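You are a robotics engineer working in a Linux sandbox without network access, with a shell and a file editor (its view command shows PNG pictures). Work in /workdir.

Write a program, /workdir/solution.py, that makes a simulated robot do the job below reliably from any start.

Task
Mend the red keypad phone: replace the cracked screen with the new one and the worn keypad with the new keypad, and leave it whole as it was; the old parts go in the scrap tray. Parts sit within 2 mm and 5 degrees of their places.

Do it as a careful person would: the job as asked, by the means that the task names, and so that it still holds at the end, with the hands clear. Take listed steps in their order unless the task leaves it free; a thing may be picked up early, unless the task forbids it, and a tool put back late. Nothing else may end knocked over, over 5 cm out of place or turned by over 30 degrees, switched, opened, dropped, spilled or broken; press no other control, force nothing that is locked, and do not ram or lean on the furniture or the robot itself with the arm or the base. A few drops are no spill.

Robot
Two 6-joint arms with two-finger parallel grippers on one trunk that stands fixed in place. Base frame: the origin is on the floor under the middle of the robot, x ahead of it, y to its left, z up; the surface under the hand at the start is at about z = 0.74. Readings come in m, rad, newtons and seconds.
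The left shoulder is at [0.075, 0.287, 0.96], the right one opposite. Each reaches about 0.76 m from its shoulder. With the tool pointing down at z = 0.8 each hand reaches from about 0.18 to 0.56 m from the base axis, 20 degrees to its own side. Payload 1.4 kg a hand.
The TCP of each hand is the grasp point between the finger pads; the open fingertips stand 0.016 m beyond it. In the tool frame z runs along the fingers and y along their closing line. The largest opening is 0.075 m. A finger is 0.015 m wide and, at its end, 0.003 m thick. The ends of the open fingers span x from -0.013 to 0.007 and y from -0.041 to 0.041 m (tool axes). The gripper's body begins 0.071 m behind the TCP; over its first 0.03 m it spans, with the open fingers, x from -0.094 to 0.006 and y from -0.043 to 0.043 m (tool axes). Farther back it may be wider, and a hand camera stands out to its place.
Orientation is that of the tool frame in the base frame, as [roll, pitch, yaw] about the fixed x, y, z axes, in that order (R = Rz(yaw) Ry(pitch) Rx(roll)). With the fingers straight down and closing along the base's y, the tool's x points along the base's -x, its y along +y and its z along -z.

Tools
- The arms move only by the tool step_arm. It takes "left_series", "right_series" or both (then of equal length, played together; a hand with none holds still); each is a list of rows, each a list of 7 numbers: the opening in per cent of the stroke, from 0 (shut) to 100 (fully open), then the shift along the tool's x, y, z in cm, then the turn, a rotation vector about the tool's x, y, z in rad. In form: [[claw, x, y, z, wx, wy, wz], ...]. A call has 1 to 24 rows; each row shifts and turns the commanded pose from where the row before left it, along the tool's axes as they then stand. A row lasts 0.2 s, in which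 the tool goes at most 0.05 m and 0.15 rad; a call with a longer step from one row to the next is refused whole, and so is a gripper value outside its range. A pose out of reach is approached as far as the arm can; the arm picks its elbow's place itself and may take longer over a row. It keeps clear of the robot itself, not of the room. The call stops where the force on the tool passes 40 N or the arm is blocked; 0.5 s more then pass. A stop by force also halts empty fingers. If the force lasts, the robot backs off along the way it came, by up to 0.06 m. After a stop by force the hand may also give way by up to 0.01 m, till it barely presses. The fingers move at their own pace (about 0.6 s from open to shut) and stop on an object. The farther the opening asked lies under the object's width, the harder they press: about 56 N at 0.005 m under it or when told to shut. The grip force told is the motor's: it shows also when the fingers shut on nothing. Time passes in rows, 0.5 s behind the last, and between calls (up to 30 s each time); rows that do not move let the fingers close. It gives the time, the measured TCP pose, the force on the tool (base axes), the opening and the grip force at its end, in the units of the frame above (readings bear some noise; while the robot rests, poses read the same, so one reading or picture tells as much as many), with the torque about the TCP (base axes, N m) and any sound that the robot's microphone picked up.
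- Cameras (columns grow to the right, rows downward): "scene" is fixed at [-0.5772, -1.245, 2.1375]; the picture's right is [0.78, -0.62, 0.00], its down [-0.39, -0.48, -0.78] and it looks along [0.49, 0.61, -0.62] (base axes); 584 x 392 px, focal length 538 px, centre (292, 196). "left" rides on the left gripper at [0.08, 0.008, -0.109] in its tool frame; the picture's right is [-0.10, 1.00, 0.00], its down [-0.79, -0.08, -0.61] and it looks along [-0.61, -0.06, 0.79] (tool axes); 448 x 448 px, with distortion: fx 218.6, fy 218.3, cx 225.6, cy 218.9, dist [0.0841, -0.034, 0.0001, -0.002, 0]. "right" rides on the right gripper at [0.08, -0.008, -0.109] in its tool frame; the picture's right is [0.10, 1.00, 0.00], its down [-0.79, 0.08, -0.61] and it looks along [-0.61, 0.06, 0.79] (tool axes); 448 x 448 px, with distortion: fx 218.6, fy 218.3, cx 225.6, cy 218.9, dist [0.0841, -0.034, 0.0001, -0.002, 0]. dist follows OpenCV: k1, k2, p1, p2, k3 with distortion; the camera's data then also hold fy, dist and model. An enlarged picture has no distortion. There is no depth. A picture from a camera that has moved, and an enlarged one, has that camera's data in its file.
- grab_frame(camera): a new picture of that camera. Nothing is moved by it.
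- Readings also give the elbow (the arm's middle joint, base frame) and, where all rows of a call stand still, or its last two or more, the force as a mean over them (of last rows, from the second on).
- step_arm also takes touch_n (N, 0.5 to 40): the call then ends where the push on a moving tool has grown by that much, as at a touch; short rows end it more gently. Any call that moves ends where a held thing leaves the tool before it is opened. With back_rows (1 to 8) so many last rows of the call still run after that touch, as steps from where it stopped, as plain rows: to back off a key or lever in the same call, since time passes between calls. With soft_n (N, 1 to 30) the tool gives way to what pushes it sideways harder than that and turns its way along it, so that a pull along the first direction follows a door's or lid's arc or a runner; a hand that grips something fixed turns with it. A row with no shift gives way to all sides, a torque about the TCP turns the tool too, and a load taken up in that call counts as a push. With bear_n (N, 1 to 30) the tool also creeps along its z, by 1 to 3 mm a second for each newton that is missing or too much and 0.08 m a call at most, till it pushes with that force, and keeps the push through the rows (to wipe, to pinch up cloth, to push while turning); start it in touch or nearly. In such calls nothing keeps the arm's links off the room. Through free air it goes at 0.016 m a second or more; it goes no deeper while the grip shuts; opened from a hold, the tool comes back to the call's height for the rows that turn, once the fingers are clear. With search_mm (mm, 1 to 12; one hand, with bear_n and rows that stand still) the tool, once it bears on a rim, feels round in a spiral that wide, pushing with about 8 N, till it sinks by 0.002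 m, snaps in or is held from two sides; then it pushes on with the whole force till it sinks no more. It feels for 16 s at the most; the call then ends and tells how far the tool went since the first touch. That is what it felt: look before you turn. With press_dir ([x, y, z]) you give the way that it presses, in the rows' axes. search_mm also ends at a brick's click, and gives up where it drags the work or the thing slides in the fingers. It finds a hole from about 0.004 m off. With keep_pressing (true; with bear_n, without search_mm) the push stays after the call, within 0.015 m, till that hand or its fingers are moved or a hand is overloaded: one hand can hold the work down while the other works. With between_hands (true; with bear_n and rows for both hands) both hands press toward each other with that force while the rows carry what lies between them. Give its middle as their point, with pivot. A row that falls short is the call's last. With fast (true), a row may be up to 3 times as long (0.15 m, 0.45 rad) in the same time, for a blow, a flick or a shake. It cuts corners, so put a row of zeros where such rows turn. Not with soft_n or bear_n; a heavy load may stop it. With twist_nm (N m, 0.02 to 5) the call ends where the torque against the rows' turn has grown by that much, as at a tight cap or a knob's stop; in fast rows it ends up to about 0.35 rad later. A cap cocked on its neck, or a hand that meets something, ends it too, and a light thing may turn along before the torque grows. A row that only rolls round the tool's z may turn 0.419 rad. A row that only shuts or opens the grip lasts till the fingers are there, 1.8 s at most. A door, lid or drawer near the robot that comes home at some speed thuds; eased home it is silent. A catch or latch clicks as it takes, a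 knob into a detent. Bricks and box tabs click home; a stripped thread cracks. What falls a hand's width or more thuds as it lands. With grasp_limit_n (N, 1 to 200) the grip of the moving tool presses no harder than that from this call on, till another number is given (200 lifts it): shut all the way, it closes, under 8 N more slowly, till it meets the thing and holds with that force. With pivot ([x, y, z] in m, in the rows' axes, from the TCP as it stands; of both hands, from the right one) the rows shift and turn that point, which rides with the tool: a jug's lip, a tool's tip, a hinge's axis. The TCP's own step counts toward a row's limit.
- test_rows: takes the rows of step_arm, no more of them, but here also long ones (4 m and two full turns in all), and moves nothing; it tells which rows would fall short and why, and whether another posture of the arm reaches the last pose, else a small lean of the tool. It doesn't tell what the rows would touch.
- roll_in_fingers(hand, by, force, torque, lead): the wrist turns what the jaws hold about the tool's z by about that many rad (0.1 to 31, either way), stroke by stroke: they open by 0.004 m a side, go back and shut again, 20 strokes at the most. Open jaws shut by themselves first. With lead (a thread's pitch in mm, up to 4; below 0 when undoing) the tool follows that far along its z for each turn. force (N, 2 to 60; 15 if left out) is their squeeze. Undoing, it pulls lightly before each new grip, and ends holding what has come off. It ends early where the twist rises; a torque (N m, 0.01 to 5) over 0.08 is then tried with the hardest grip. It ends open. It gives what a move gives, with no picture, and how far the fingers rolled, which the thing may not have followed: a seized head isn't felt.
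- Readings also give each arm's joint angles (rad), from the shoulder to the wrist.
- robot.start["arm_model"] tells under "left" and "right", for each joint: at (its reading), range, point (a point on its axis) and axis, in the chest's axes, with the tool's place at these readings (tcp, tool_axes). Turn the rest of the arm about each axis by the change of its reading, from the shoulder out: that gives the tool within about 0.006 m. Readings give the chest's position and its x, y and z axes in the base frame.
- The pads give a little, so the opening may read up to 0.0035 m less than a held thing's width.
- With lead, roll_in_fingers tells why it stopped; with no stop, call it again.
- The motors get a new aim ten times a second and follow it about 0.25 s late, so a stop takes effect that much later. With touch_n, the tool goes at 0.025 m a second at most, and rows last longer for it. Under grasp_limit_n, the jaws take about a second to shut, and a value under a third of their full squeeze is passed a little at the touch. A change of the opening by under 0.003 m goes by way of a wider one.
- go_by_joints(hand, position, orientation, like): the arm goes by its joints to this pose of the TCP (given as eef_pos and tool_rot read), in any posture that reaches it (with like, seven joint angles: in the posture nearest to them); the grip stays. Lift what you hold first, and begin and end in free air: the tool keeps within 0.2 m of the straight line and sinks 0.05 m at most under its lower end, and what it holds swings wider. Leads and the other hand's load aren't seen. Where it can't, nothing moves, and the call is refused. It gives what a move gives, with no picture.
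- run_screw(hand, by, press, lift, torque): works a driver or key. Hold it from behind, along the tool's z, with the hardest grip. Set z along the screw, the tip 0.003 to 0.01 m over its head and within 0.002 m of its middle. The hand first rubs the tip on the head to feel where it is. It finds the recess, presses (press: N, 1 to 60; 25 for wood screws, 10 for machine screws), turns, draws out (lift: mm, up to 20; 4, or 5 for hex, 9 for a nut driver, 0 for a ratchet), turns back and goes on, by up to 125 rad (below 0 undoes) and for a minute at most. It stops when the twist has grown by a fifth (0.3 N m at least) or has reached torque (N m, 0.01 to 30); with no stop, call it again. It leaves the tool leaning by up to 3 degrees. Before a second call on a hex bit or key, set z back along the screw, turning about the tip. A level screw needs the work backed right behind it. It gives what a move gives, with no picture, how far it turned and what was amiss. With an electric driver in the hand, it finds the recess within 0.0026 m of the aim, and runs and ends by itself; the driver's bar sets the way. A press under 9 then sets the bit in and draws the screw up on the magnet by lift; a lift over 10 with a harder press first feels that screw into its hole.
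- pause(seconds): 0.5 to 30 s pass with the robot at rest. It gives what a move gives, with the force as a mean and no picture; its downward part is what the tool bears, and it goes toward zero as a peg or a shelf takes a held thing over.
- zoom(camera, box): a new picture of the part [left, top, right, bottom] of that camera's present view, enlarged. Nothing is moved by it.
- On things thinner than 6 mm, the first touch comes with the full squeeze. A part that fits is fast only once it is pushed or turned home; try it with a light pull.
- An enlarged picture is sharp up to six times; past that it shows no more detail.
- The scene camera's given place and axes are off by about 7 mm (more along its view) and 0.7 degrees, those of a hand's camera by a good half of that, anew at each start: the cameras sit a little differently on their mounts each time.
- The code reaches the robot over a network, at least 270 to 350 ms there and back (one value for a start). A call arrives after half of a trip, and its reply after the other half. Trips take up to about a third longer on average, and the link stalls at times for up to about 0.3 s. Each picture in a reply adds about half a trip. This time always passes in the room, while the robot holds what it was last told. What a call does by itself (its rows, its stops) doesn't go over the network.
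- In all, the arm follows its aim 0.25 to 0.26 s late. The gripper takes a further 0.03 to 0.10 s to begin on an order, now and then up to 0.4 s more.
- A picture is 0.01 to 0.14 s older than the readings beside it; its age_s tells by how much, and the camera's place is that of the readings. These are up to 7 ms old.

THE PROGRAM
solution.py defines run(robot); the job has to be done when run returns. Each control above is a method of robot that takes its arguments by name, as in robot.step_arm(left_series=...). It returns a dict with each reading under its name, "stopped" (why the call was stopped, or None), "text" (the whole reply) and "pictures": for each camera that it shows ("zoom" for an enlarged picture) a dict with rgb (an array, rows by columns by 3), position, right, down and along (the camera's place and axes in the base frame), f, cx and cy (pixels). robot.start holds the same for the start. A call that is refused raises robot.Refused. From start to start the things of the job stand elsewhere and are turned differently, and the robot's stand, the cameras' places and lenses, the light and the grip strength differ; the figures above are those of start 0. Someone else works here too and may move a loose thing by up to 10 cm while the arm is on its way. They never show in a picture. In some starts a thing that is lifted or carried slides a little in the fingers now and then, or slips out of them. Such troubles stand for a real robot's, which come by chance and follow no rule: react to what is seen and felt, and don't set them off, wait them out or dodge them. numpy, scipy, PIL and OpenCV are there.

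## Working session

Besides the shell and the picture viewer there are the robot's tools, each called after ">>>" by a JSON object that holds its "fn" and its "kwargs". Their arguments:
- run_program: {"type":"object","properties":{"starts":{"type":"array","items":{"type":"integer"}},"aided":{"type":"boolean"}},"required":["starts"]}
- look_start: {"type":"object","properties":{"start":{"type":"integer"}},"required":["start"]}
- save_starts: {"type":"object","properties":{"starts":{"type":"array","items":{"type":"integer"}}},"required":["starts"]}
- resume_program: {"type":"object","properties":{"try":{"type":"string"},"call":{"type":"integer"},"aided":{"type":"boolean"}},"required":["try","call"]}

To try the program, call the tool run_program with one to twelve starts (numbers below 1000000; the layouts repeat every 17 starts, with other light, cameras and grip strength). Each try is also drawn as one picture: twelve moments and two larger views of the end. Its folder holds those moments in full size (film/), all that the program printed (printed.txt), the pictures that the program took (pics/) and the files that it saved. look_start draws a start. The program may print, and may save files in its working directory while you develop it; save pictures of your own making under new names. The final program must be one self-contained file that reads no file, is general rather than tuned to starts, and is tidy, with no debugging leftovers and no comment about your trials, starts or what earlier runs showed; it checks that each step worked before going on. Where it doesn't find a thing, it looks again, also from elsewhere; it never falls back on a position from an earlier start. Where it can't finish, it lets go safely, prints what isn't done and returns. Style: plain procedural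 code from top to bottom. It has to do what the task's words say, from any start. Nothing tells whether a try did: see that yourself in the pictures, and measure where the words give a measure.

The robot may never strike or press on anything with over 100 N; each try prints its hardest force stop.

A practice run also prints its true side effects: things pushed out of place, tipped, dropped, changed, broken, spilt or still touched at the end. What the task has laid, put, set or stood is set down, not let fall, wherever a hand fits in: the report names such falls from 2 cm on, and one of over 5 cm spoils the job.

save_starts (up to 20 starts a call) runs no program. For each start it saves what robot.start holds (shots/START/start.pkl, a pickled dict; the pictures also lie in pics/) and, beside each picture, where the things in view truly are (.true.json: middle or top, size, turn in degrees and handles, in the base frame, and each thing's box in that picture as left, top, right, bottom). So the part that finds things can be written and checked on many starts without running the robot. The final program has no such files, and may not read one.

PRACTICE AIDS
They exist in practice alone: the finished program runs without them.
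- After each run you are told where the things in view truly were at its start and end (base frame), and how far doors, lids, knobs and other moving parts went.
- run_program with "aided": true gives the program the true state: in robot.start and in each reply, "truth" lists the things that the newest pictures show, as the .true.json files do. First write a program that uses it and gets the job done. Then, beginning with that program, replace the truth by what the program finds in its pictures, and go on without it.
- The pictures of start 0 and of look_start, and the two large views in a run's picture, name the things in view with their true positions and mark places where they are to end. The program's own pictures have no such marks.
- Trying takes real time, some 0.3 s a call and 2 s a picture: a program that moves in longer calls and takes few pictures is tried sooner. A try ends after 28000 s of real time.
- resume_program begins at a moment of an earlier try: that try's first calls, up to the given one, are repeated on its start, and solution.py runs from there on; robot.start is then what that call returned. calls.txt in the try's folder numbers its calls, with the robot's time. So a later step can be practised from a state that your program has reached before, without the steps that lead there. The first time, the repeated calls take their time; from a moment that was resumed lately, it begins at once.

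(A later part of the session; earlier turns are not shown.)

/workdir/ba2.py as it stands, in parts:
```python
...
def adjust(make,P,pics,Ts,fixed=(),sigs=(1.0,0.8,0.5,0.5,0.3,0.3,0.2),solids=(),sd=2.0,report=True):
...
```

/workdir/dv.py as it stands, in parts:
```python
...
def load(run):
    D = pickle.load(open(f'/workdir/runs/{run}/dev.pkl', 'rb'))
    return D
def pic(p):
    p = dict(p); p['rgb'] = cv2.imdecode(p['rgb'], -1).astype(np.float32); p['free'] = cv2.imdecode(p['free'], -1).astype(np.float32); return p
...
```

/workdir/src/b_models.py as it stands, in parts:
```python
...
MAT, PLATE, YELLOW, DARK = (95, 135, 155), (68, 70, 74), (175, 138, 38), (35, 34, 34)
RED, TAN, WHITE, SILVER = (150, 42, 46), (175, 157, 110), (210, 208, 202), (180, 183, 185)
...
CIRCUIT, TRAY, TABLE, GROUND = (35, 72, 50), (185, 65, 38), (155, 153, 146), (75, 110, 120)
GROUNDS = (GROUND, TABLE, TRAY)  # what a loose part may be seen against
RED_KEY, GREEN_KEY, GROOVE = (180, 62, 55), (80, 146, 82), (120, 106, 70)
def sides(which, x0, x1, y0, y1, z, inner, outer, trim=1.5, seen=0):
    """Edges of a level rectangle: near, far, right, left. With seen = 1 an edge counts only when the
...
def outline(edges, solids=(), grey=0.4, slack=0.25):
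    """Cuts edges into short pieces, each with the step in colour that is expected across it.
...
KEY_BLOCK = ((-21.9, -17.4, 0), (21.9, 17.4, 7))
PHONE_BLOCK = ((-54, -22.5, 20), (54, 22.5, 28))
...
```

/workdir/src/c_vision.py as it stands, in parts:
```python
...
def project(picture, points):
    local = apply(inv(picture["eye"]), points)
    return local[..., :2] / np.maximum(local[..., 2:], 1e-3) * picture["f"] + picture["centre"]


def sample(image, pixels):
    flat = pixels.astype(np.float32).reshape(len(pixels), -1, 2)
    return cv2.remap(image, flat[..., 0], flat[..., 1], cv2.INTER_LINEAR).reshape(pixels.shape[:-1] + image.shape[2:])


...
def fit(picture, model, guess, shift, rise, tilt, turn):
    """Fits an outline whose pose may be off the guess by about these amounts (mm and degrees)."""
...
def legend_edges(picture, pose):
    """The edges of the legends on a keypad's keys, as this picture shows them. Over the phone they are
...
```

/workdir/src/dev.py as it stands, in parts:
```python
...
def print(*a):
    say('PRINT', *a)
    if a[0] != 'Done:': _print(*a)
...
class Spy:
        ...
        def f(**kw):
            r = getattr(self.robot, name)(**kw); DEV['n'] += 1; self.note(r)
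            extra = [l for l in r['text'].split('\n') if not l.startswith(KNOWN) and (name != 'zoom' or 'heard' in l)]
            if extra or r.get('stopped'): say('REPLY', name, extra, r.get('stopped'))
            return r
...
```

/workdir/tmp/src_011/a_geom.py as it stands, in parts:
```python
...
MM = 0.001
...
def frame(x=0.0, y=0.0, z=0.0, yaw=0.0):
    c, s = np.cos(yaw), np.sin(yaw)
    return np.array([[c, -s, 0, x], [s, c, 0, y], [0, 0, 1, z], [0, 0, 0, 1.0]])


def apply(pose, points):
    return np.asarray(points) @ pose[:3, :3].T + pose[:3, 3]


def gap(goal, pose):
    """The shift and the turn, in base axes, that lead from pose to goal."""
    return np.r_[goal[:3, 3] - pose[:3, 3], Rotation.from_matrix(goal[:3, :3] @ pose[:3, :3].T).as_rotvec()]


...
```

View /workdir/o.png

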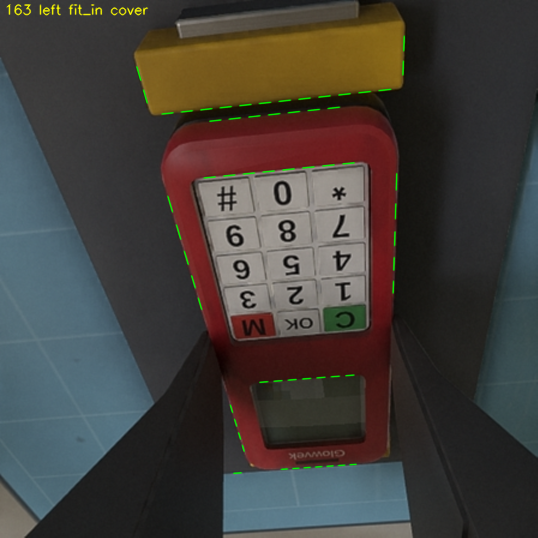

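```bash
cd /workdir && cat ba2.py t13.py; python3 dv.py 014_start8 3 1.2 132 148 153 157 159 161
```

```text
from dv import *
def pieces(edges, counts=None):
    at=[]; eid=[]; cs=[]
    for j,(s,e,*_) in enumerate(edges):
        al=np.subtract(e,s); c=int(np.clip(round(norm(al)/4),1,14)) if counts is None else counts[j]; cs.append(c)
        for t in (np.arange(c)+.5)/c: at.append((s+t*al)*MM); eid.append(j)
    return np.array(at),np.array(eid),cs
def adjust(make,P,pics,Ts,fixed=(),sigs=(1.0,0.8,0.5,0.5,0.3,0.3,0.2),solids=(),sd=2.0,report=True):
    P=dict(P); P0=dict(P); names=[k for k in P if k not in fixed]; Ts=list(Ts); k=len(names)
    mk=lambda P: make(type('P',(),P))
    for sg in sigs:
      for rep in range(3):
        N=k+6*len(pics); H=np.zeros((N,N)); b=np.zeros(N); stat=[]
        m=outline(mk(P),solids); at,eid,cs=pieces(mk(P)); D=np.stack([pieces(mk({**P,n:P[n]+1}),cs)[0]-at for n in names],-1)
        for g,p in enumerate(pics):
            T=Ts[g]; px=p['f']/norm(T[:3,3]-p['eye'][:3,3])*MM; sig=max(sg*px,0.6)
            uv,n,score,where,seen=scan_edges(p,m,T,int(3*sig)+2)
            like=score*np.exp(-0.5*(where/(1.5*sig))**2); i=like.argmax(1); rows=np.arange(len(i)); r=where[rows,i]; w=like[rows,i]/(1+(r/sig)**2)/sig**2
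            _,Jp=sensitivity(p,m,T,n)
            A=np.zeros((len(r),N)); A[:,:k]=np.einsum('nc,nck->nk',Jp[:,:3]@T[:3,:3],D); A[:,k+6*g:k+6*g+6]=Jp
            H+=A.T@(A*w[:,None]); b+=A.T@(w*r); rr=np.where(like[rows,i]>0.2,r,0)[:,None]
            c0=sample(p['rgb'],(uv+n*(rr-2.5))[:,None])[:,0]; c1=sample(p['rgb'],(uv+n*(rr+2.5))[:,None])[:,0]
            stat.append(np.c_[eid,seen,like[rows,i]>0.2,r/px,c0,c1])
        H[:k,:k]+=np.eye(k)/sd**2; b[:k]-=np.array([P[n]-P0[n] for n in names])/sd**2; H[k:,k:]+=np.eye(N-k)*1e3
        d=np.linalg.solve(H,b)
        for j,n in enumerate(names): P[n]+=d[j]
        Ts=[moved(T,d[k+6*g:k+6*g+6]) for g,T in enumerate(Ts)]
    s=np.sqrt(np.diag(inv(H)))
    print(', '.join(f"{n}={P[n]:.2f}"+(f"({s[j]:.2f})" if s[j]>0.15 else '') for j,n in enumerate(names)))
    if report:
        S=np.vstack(stat)
        for j,e in enumerate(mk(P)):
            a=S[(S[:,0]==j)&(S[:,1]>0)]; g=a[a[:,2]>0]; c=(np.add(e[0],e[1])/2).round(1)
            if len(g): print(c,e[5],f"n{len(a)} ok{len(g)/len(a):.2f} m{g[:,3].mean():.2f} s{g[:,3].std():.2f}",np.median(a[:,4:],0).astype(int))
            elif len(a): print(c,e[5],'none',len(a),np.median(a[:,4:],0).astype(int))
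    return P,Ts
def view(p,m,T,k=2,gamma=0.7):
    fit(p,m,T,1e-5,1e-5,1e-5,1e-5); p=dict(p); p['rgb']=255*(p['rgb']/255)**gamma
    return show(p,k,[dict(LAST)])
def gridded(p,T,x0,x1,y0,y1,z,k=12,every=5,gamma=0.6):
    X,Y=np.meshgrid(np.arange(x0,x1,1/k),np.arange(y1,y0,-1/k))
    img=sample(p['rgb'],project(p,apply(T,np.stack([X,Y,X*0+z],-1)*MM))); img=(255*(img/255)**gamma).astype(np.uint8); o=img.copy()
    for x in range(-200,200,every):
        if x0<x<x1: u=int((x-x0)*k); cv2.line(o,(u,0),(u,9999),(255,255,255),1); cv2.putText(img,str(x),(u+1,10),0,0.35,(255,255,0),1)
    for y in range(-200,200,every):
        if y0<y<y1: v=int((y1-y)*k); cv2.line(o,(0,v),(9999,v),(255,255,255),1); cv2.putText(img,str(y),(0,v-1),0,0.35,(255,255,0),1)
    return cv2.addWeighted(img,0.8,o,0.2,0)
def old(run):
    import vis
    out=[]
    for p in vis.loadpics(run):
        out.append(dict(rgb=p['img'].astype(np.float32),eye=p['pose'],f=p['f'],centre=np.array([p['cx'],p['cy']])-.5,free=p['free'].astype(np.float32),solids=[],n=len(out),side=p['hand'],tag=p['tag'],o=p))
    return out
def scenepic(f):
    import json
    j=json.load(open(f'/workdir/runs/{f}_zoom.json')); j['rgb']=cv2.imread(f'/workdir/runs/{f}_zoom.png')[...,::-1]
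    p=new_picture(j,camera_pose(j)); p.update(n=f,side='',tag=''); return p
from ba2 import *
pics=[p for r in ('005_start0','005_start2','006_start13') for p in old(r) if p['tag']=='new keypad' or (p['tag']=='new screen' and p['f']<400)]
def make(g):
    return (sides('nfrl',-95+g.d,95+g.d,-g.py,g.py,g.pz,BOARD,TABLE,12,1)
      + shifted(sides('nrl',-g.fx,g.fx,-g.fy,g.fy,g.fz,WHITE,BOARD,2,1)+sides('nrl',-g.fx,g.fx,-g.fy,g.fy,g.fz0,WHITE,BOARD,2,-1)
         +sides('f',-g.kx,g.kx,-g.ky,g.ky,g.kz,WHITE,BOARD,3,1)
         +sides('nfrl',g.r0,g.r1,-g.ry1,-g.ry0,g.rz,RED_KEY,WHITE,1)+sides('nfrl',g.r0,g.r1,g.ry0,g.ry1,g.rz,GREEN_KEY,WHITE,1)
         +[((g.gx+i*g.gp,-15,g.gz),(g.gx+i*g.gp,15,g.gz),(1,0,0),WHITE,(160,160,155),0) for i in range(3)]
         +[((-20,s*g.gy,g.gz),(12,s*g.gy,g.gz),(0,s,0),WHITE,(160,160,155),0) for s in (1,-1)]
         ,(-40,0,13))
      + shifted(sides('nfrl',-21,21,-17.88,17.88,4.95,SILVER,BOARD,2,1)+sides('nfrl',-12.3,18.55,-15.5,15.5,5,GLASS,SILVER,1)+sides('frl',-20.5,-14.4,-8.78,8.78,5,ORANGE,SILVER,1),(48,0,13)))
P=dict(d=0,py=55,pz=4.1,fx=24.5,fy=20,fz=1,fz0=0,kx=22.4,ky=17.9,kz=7.5,gx=-13.9,gp=8.73,gz=8.4,gy=5.3,r0=13.5,r1=21.3,ry0=6.2,ry1=16.9,rz=8.4)
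SOL=[((-61.9,-17.4,13),(-18.1,17.4,20.3))]
m=outline(make(type('P',(),P)),SOL); Ts=[]
for p in pics:
    T,q=fit(p,m,true_pose(p['o']['truth'],'spares board'),0.02,0.01,0.08,0.1); T,q=fit(p,m,T,0.004,0.01,0.08,0.03); Ts.append(T); print(round(q,2),end=' ')
P,Ts=adjust(make,P,pics,Ts,('ky',),solids=SOL)
m=outline(make(type('P',(),P)),SOL)
tile([view(pics[i],m,Ts[i],gamma=1.3) for i in (1,3,15,29)],2,'o.png')
```

View /workdir/o.png

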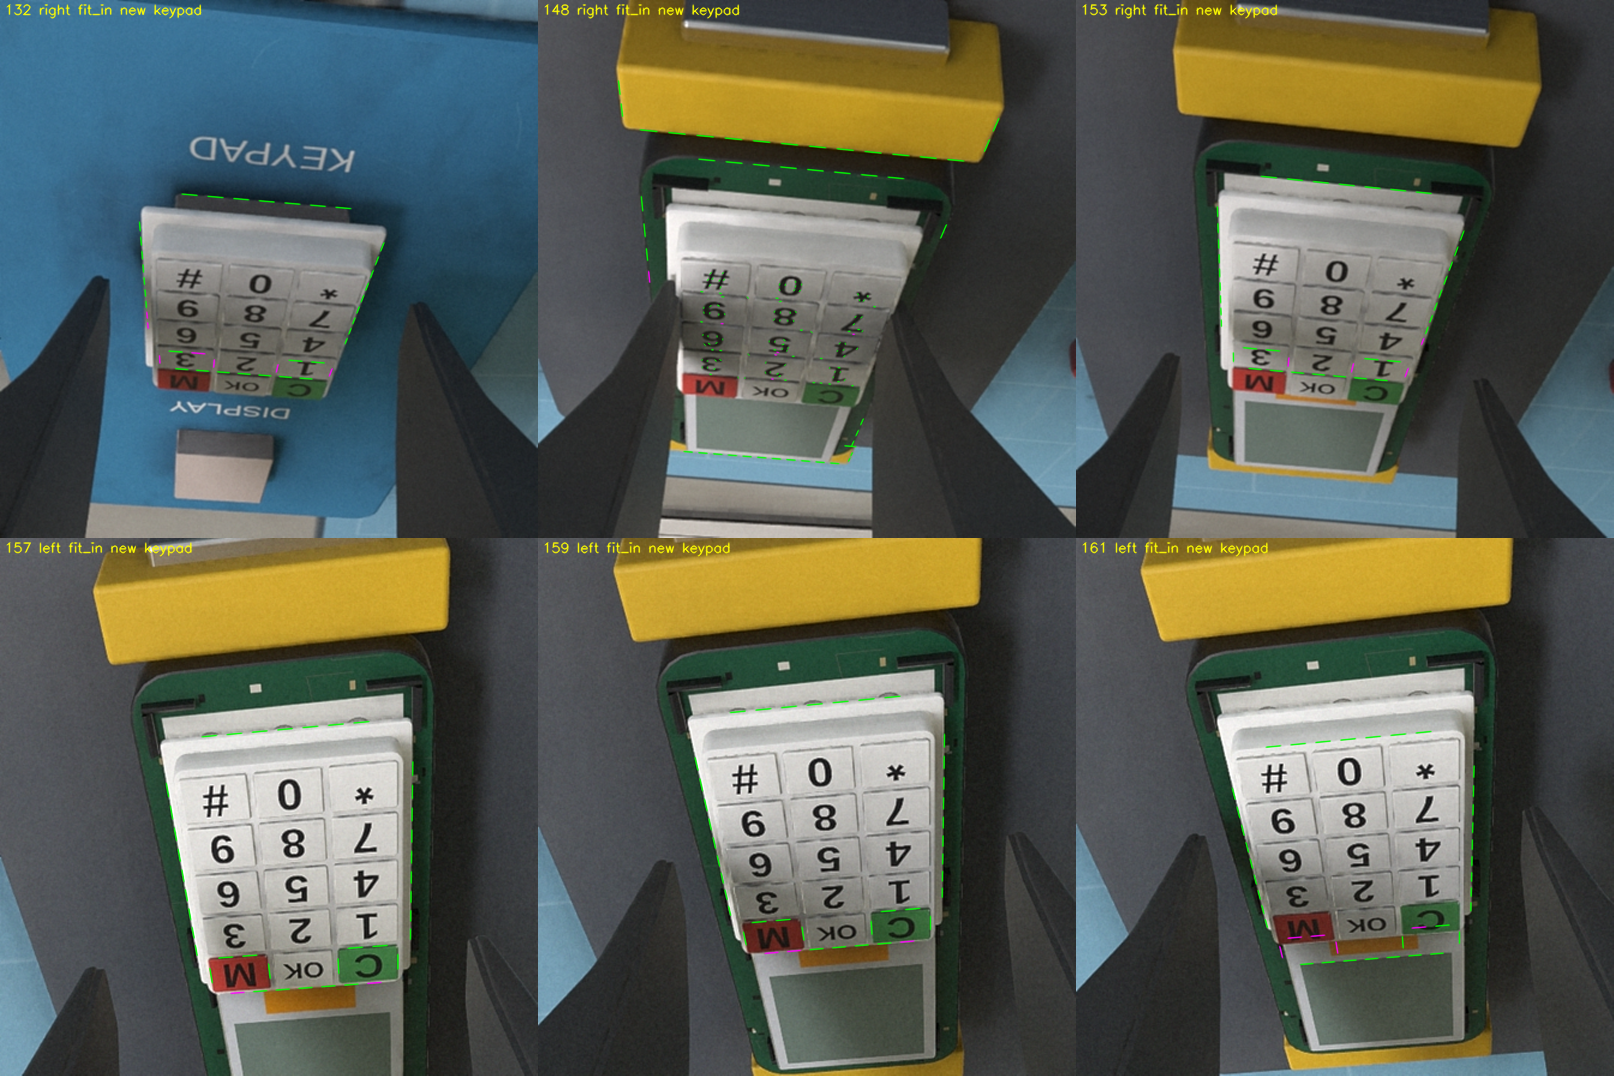

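```bash
cd /workdir && cat > t24.py <<'E'
from ba2 import *
np.set_printoptions(precision=1)
D=load('011_start13'); p=pic([p for p in D['pics'] if p['n']==155][0]); f=p['fits'][-1]; p['solids']=[]
ref=legend_edges(p,f['pose']); m=outline(ref,grey=1.0)
pics=[];Ts=[]
for run in ('011_start13','011_start12','013_start11','014_start15','014_start8'):
    for q in load(run)['pics']:
        if 'new keypad' not in q['tag'] or q['f']<500: continue
        fs=[f for f in q['fits'] if abs(f['model']['at'][:,0]).max()<.03]
        if not fs or (run=='014_start8' and q['n']>185) or (run[:3]=='011' and q['n']>163): continue
        q=pic(q); q['solids']=[]; q['run']=run
        T,s=max([fit(q,m,fs[-1]['pose']@frame(dx),8,6,4,4) for dx in (0,.008)],key=lambda r:r[1]); T,s=fit(q,m,T,2,4,6,2)
        if s>0.85: pics.append(q); Ts.append(T)
print([(q['run'][2]+q['run'][-2:],q['n']) for q in pics])
X,Y=np.meshgrid(np.arange(-24,24,.05),np.arange(-20,20,.05),indexing='ij'); acc=0
for q,T in zip(pics,Ts):
    if q['f']>700: acc=acc+sample(q['rgb'],project(q,apply(T,np.stack([X,Y,X*0+8.3],-1)*MM)))
acc=acc/acc.max()*255
for q in pics: q['rgb']=q['rgb'].astype(np.uint8)
pickle.dump((pics,Ts,ref,acc),open('tmp/leg.pkl','wb')); cv2.imwrite('o.png',acc[::-1,::-1,::-1])
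E
python3 t24.py
```

```text
[('113', 149), ('113', 151), ('113', 153), ('113', 155), ('113', 159), ('112', 152), ('112', 154), ('112', 156), ('112', 158), ('112', 162), ('311', 124), ('311', 126), ('311', 128), ('311', 130), ('311', 132), ('311', 135), ('311', 137), ('311', 139), ('311', 141), ('311', 143), ('311', 145), ('311', 148), ('311', 153), ('415', 115), ('415', 117), ('415', 119), ('415', 122), ('415', 124), ('415', 141), ('4t8', 114), ('4t8', 116), ('4t8', 118), ('4t8', 120), ('4t8', 122), ('4t8', 124), ('4t8', 126), ('4t8', 128), ('4t8', 130), ('4t8', 132), ('4t8', 135), ('4t8', 137), ('4t8', 139), ('4t8', 141), ('4t8', 143), ('4t8', 145), ('4t8', 148), ('4t8', 153), ('4t8', 157), ('4t8', 159), ('4t8', 161), ('4t8', 163), ('4t8', 166), ('4t8', 168), ('4t8', 170), ('4t8', 172), ('4t8', 174), ('4t8', 176), ('4t8', 179), ('4t8', 181), ('4t8', 183)][ WARN:0@23.708] global loadsave.cpp:1063 imwrite_ Unsupported depth image for selected encoder is fallbacked to CV_8U.
```

View /workdir/o.png

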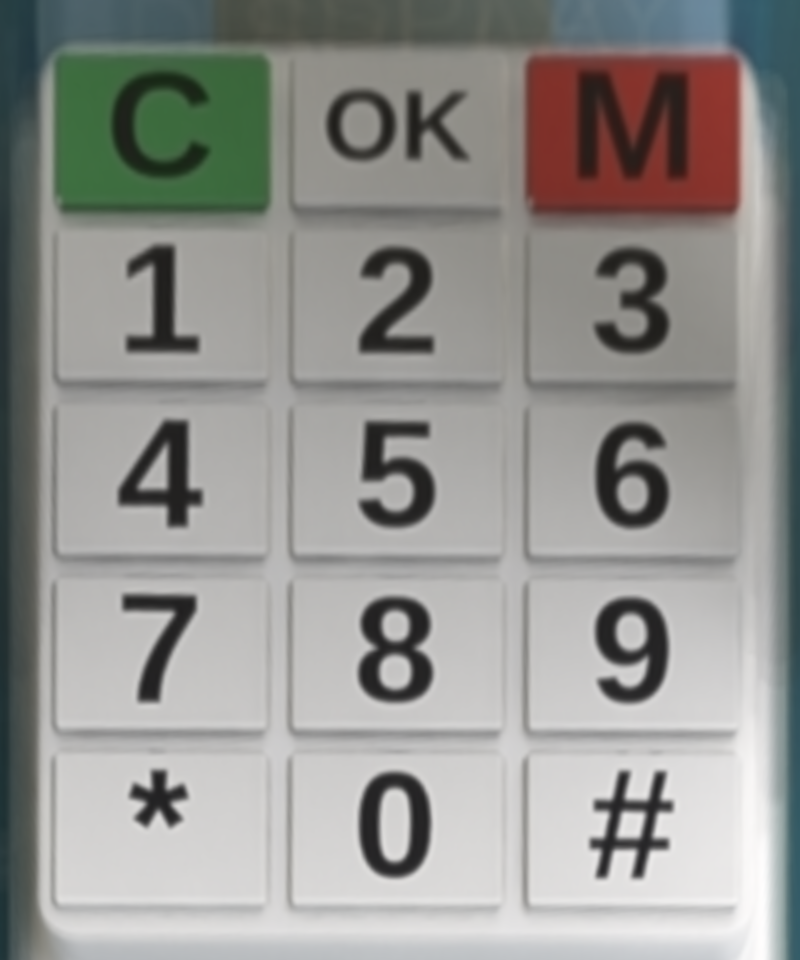

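```bash
cd /workdir && cat > t25.py <<'E'
from ba2 import *
pics,Ts,ref,acc=pickle.load(open('tmp/leg.pkl','rb'))
keep=[i for i,q in enumerate(pics) if q['n']<={'011_start13':155,'011_start12':158,'013_start11':132,'014_start15':119,'014_start8':132}[q['run']]]
pics=[dict(pics[i],rgb=pics[i]['rgb'].astype(np.float32)) for i in keep]; Ts=[Ts[i] for i in keep]
H=[(138,345),(188,345),(397,256),(410,344),(632,256),(630,298),(632,344),(148,498),(405,431),(402,466),(396,519),(634,431),(636,468),(633,519),(148,603),(396,605),(396,648),(396,694),(631,606),(628,656),(630,694),(395,780),(395,869)]
V=[(164,300),(423,277),(657,275),(660,323),(179,465),(373,450),(426,492),(606,478),(659,492),(371,624),(369,672),(422,624),(424,672),(605,632),(658,648),(369,825),(421,825),(148,690)]
xy=lambda u,v:(round(24-(v+1)/20,1),round(20-(u+1)/20,1))
H=[xy(*h) for h in H]; V=[xy(*v) for v in V]; INK=(90,90,90); BOARD=(45,110,155)
def make(g):
    e=[]
    for i,(x,y) in enumerate(H): x=getattr(g,f'h{i}'); e+=sides('nf',x-g.wh,x+g.wh,y-.35,y+.35,g.z,INK,WHITE,0)
    for i,(x,y) in enumerate(V): y=getattr(g,f'v{i}'); e+=sides('rl',x-.35,x+.35,y-g.wv,y+g.wv,g.z,INK,WHITE,0)
    return (sides("nrl", -g.fx, g.fx, -20.05, 20.05, 1.1, WHITE, GROUNDS, 6, 1)+ sides("nrl", -g.fx0, g.fx0, -20.05, 20.05, 0.25, WHITE, GROUNDS, 6, -1)
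            + sides("f", -22.4, g.kx, -17.9, 17.9, 7.35, WHITE, GROUNDS, 3, 1)
            +sides('nrl',g.r0,21,-g.ry1,-g.ry0,g.rz,RED_KEY,WHITE,1)+sides('nrl',g.r0,21,g.ry0,g.ry1,g.rz,GREEN_KEY,WHITE,1))+e
P=dict(wh=.45,wv=.53,z=8.4,fx=24.6,fx0=24.6,kx=22.4,r0=13.35,ry0=6.3,ry1=17.05,rz=8.1); P.update({f'h{i}':h[0] for i,h in enumerate(H)}); P.update({f'v{i}':v[1] for i,v in enumerate(V)})
P,Ts=adjust(make,P,pics,Ts,('fx','fx0'),sigs=(.4,.3,.2,.15),solids=[KEY_BLOCK])
print([(round(float(P[f'h{i}']),2),y) for i,(x,y) in enumerate(H)]); print([(x,round(float(P[f'v{i}']),2)) for i,(x,y) in enumerate(V)])
E
python3 t25.py | sed -n '1,12p;$p' ; python3 t25.py | tail -2 | head -1
```

```text
wh=0.42, wv=0.50, z=8.36, kx=22.12, r0=13.40, ry0=6.40, ry1=17.03, rz=7.72, h0=6.44, h1=6.43, h2=10.81, h3=6.40, h4=10.79, h5=8.63, h6=6.41, h7=-1.17, h8=2.24, h9=0.42, h10=-2.20, h11=2.16, h12=0.29, h13=-2.21, h14=-6.34, h15=-6.39, h16=-8.55, h17=-10.89, h18=-6.47, h19=-8.99, h20=-10.86, h21=-15.10, h22=-19.47, v0=11.56, v1=-1.12, v2=-12.70, v3=-12.84, v4=10.83, v5=1.14, v6=-1.32, v7=-10.38, v8=-12.91, v9=1.20, v10=1.33, v11=-1.12, v12=-1.24, v13=-10.39, v14=-12.89, v15=1.33, v16=-1.21, v17=12.22
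[  0.  -20.    1.1] 1 n234 ok1.00 m-0.00 s0.03 [172 170 170  49  85 111]
[ 0.  20.   1.1] 1 n234 ok1.00 m-0.01 s0.06 [118 117 117  25  43  51]
[-24.6   0.    0.2] -1 n182 ok1.00 m0.00 s0.03 [160 168 176  54  57  62]
[22.1  0.   7.4] 1 n182 ok0.70 m0.03 s0.08 [105  95  78  38  70  86]
[ 13.4 -11.7   7.7] 0 n52 ok1.00 m-0.02 s0.02 [ 87  41  34 109 107  97]
[ 17.2 -17.    7.7] 0 n26 ok1.00 m-0.00 s0.03 [100  45  37 141 143 140]
[17.2 -6.4  7.7] 0 n26 ok1.00 m-0.00 s0.05 [ 99  44  37 108 103  93]
[13.4 11.7  7.7] 0 n52 ok0.98 m0.02 s0.03 [ 51  80  51 126 123 115]
[17.2  6.4  7.7] 0 n26 ok1.00 m0.00 s0.05 [ 54  83  50 114 114 102]
[17.2 17.   7.7] 0 n26 ok1.00 m0.02 s0.08 [ 55  87  52 111 113 109]
[ 6.  13.1  8.4] 0 n26 ok1.00 m0.05 s0.06 [ 91  90  88 129 124 116]
[(8.9, 11.56), (10.1, -1.12), (10.2, -12.7), (7.8, -12.84), (0.7, 10.83), (1.4, 1.14), (-0.6, -1.32), (0.1, -10.38), (-0.6, -12.91), (-7.2, 1.2), (-9.6, 1.33), (-7.2, -1.12), (-9.6, -1.24), (-7.6, -10.39), (-8.5, -12.89), (-17.3, 1.33), (-17.3, -1.21), (-10.5, 12.22)]
[(6.44, 13.1), (6.43, 10.6), (10.81, 0.1), (6.4, -0.6), (10.79, -11.6), (8.63, -11.6), (6.41, -11.6), (-1.17, 12.6), (2.24, -0.3), (0.42, -0.1), (-2.2, 0.1), (2.16, -11.8), (0.29, -11.9), (-2.21, -11.7), (-6.34, 12.6), (-6.39, 0.1), (-8.55, 0.1), (-10.89, 0.1), (-6.47, -11.6), (-8.99, -11.4), (-10.86, -11.6), (-15.1, 0.2), (-19.47, 0.2)]
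```

```bash
cd /workdir && cat > t26.py <<'E'
from ba2 import *
pics=[];Ts=[]
for run in ('011_start13','011_start12','013_start11','014_start15','014_start8'):
    for q in load(run)['pics']:
        if not q.get('fits') or 'cover' in q['tag'] or q['tag']=='survey' or q['n']>163: continue
        f=q['fits'][-1]
        if f['prior']!=(3,4,2,1): continue
        q=pic(q); q['solids']=f['solids']; pics.append(q); Ts.append(f['pose'])
print(len(pics))
def make(g):
    return (sides("f", -95, g.px, -60, 60, g.pz, PLATE, MAT, 12, 1)+sides("rl", -95, 95, -g.py, g.py, g.pz, PLATE, MAT, 12, 1)
              + sides("frl", -68, -g.jx, -g.jy, g.jy, g.jz, YELLOW, PLATE, seen=1)
              + sides("frl", 56.7, g.jx1, -g.jy, g.jy, g.jz, YELLOW, PLATE, seen=1)
              + sides("f", 77.8, g.lx, -25.15, 25.15, 10.3, WHITE, PLATE)
              + sides("n", -g.bx, 0, 17, 26, g.bz, YELLOW, PLATE, seen=-1)+ sides("n", -g.bx, 0, -26, -17, g.bz, YELLOW, PLATE, seen=-1)
              + sides("rl", -68, -56.7, -g.by, g.by, g.bz, YELLOW, PLATE, seen=-1)
       +sides("nrl", -g.cx, 55.8, -g.cy, g.cy, g.cz, CIRCUIT, (55, 56, 60), 8)+ sides("f", -55.8, g.cx, -23.65, 23.65, g.cz, CIRCUIT, YELLOW, 8))
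P=dict(px=95.3,py=60,pz=8.8,jx=56.7,jx1=68,jy=25.9,jz=25.65,lx=89.05,cx=55.8,cy=23.65,cz=29.2,bx=68.4,by=26,bz=10)
P,T2=adjust(make,P,pics,Ts,('cx','cz'),sigs=(.6,.4,.3,.25),solids=[PHONE_BLOCK])
d=np.array([gap(a,b) for a,b in zip(T2,Ts)])*1e3; print(d.mean(0),d.std(0))
E
python3 t26.py
```

```text
89
px=95.46(0.15), py=59.92, pz=8.74, jx=56.89, jx1=67.98, jy=25.95, jz=25.79, lx=89.02, cy=23.62, bx=68.24, by=26.00(2.00), bz=10.49
[95.5  0.   8.7] 1 n445 ok0.98 m0.00 s0.05 [ 68  70  73 105 137 157]
[  0.  -59.9   8.7] 1 n742 ok1.00 m-0.01 s0.04 [ 85  88  95 102 136 158]
[ 0.  59.9  8.7] 1 n854 ok0.74 m0.02 s0.11 [49 51 53 55 72 80]
[-56.9   0.   25.8] 1 n1056 ok0.78 m0.01 s0.12 [154 122  36  41  33  16]
[-62.4 -25.9  25.8] 1 n135 ok1.00 m0.05 s0.04 [199 162  57  73  71  73]
[-62.4  25.9  25.8] 1 n135 ok1.00 m-0.08 s0.12 [166 134  38  33  32  28]
[68.   0.  25.8] 1 n667 ok0.95 m0.01 s0.13 [164 140  42 102 127 127]
[ 62.3 -25.9  25.8] 1 n30 ok1.00 m0.06 s0.05 [191 153  46  72  72  76]
[62.3 25.9 25.8] 1 n64 ok1.00 m-0.07 s0.09 [142 113  36  60  60  64]
[89.   0.  10.3] 0 n563 ok0.71 m0.00 s0.03 [182 153 104  68  69  74]
[-68.2  21.5  10.5] -1 n93 ok0.92 m-0.00 s0.05 [80 66 26 34 33 30]
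[-68.2 -21.5  10.5] -1 n37 ok1.00 m-0.02 s0.05 [89 73 32 67 67 71]
[-55.8   0.   29.2] 0 n712 ok0.81 m0.00 s0.05 [37 68 51 38 35 30]
[  0.  -23.6  29.2] 0 n826 ok0.99 m-0.00 s0.04 [37 68 52 64 66 71]
[ 0.  23.6 29.2] 0 n814 ok0.84 m0.01 s0.07 [30 55 41 27 27 24]
[55.8  0.  29.2] 0 n288 ok0.99 m0.02 s0.10 [ 32  55  39 157 131  36]
[ 0.14  0.04 -0.1   2.02 -0.04  0.03] [0.1  0.06 0.15 2.14 1.34 0.73]
```

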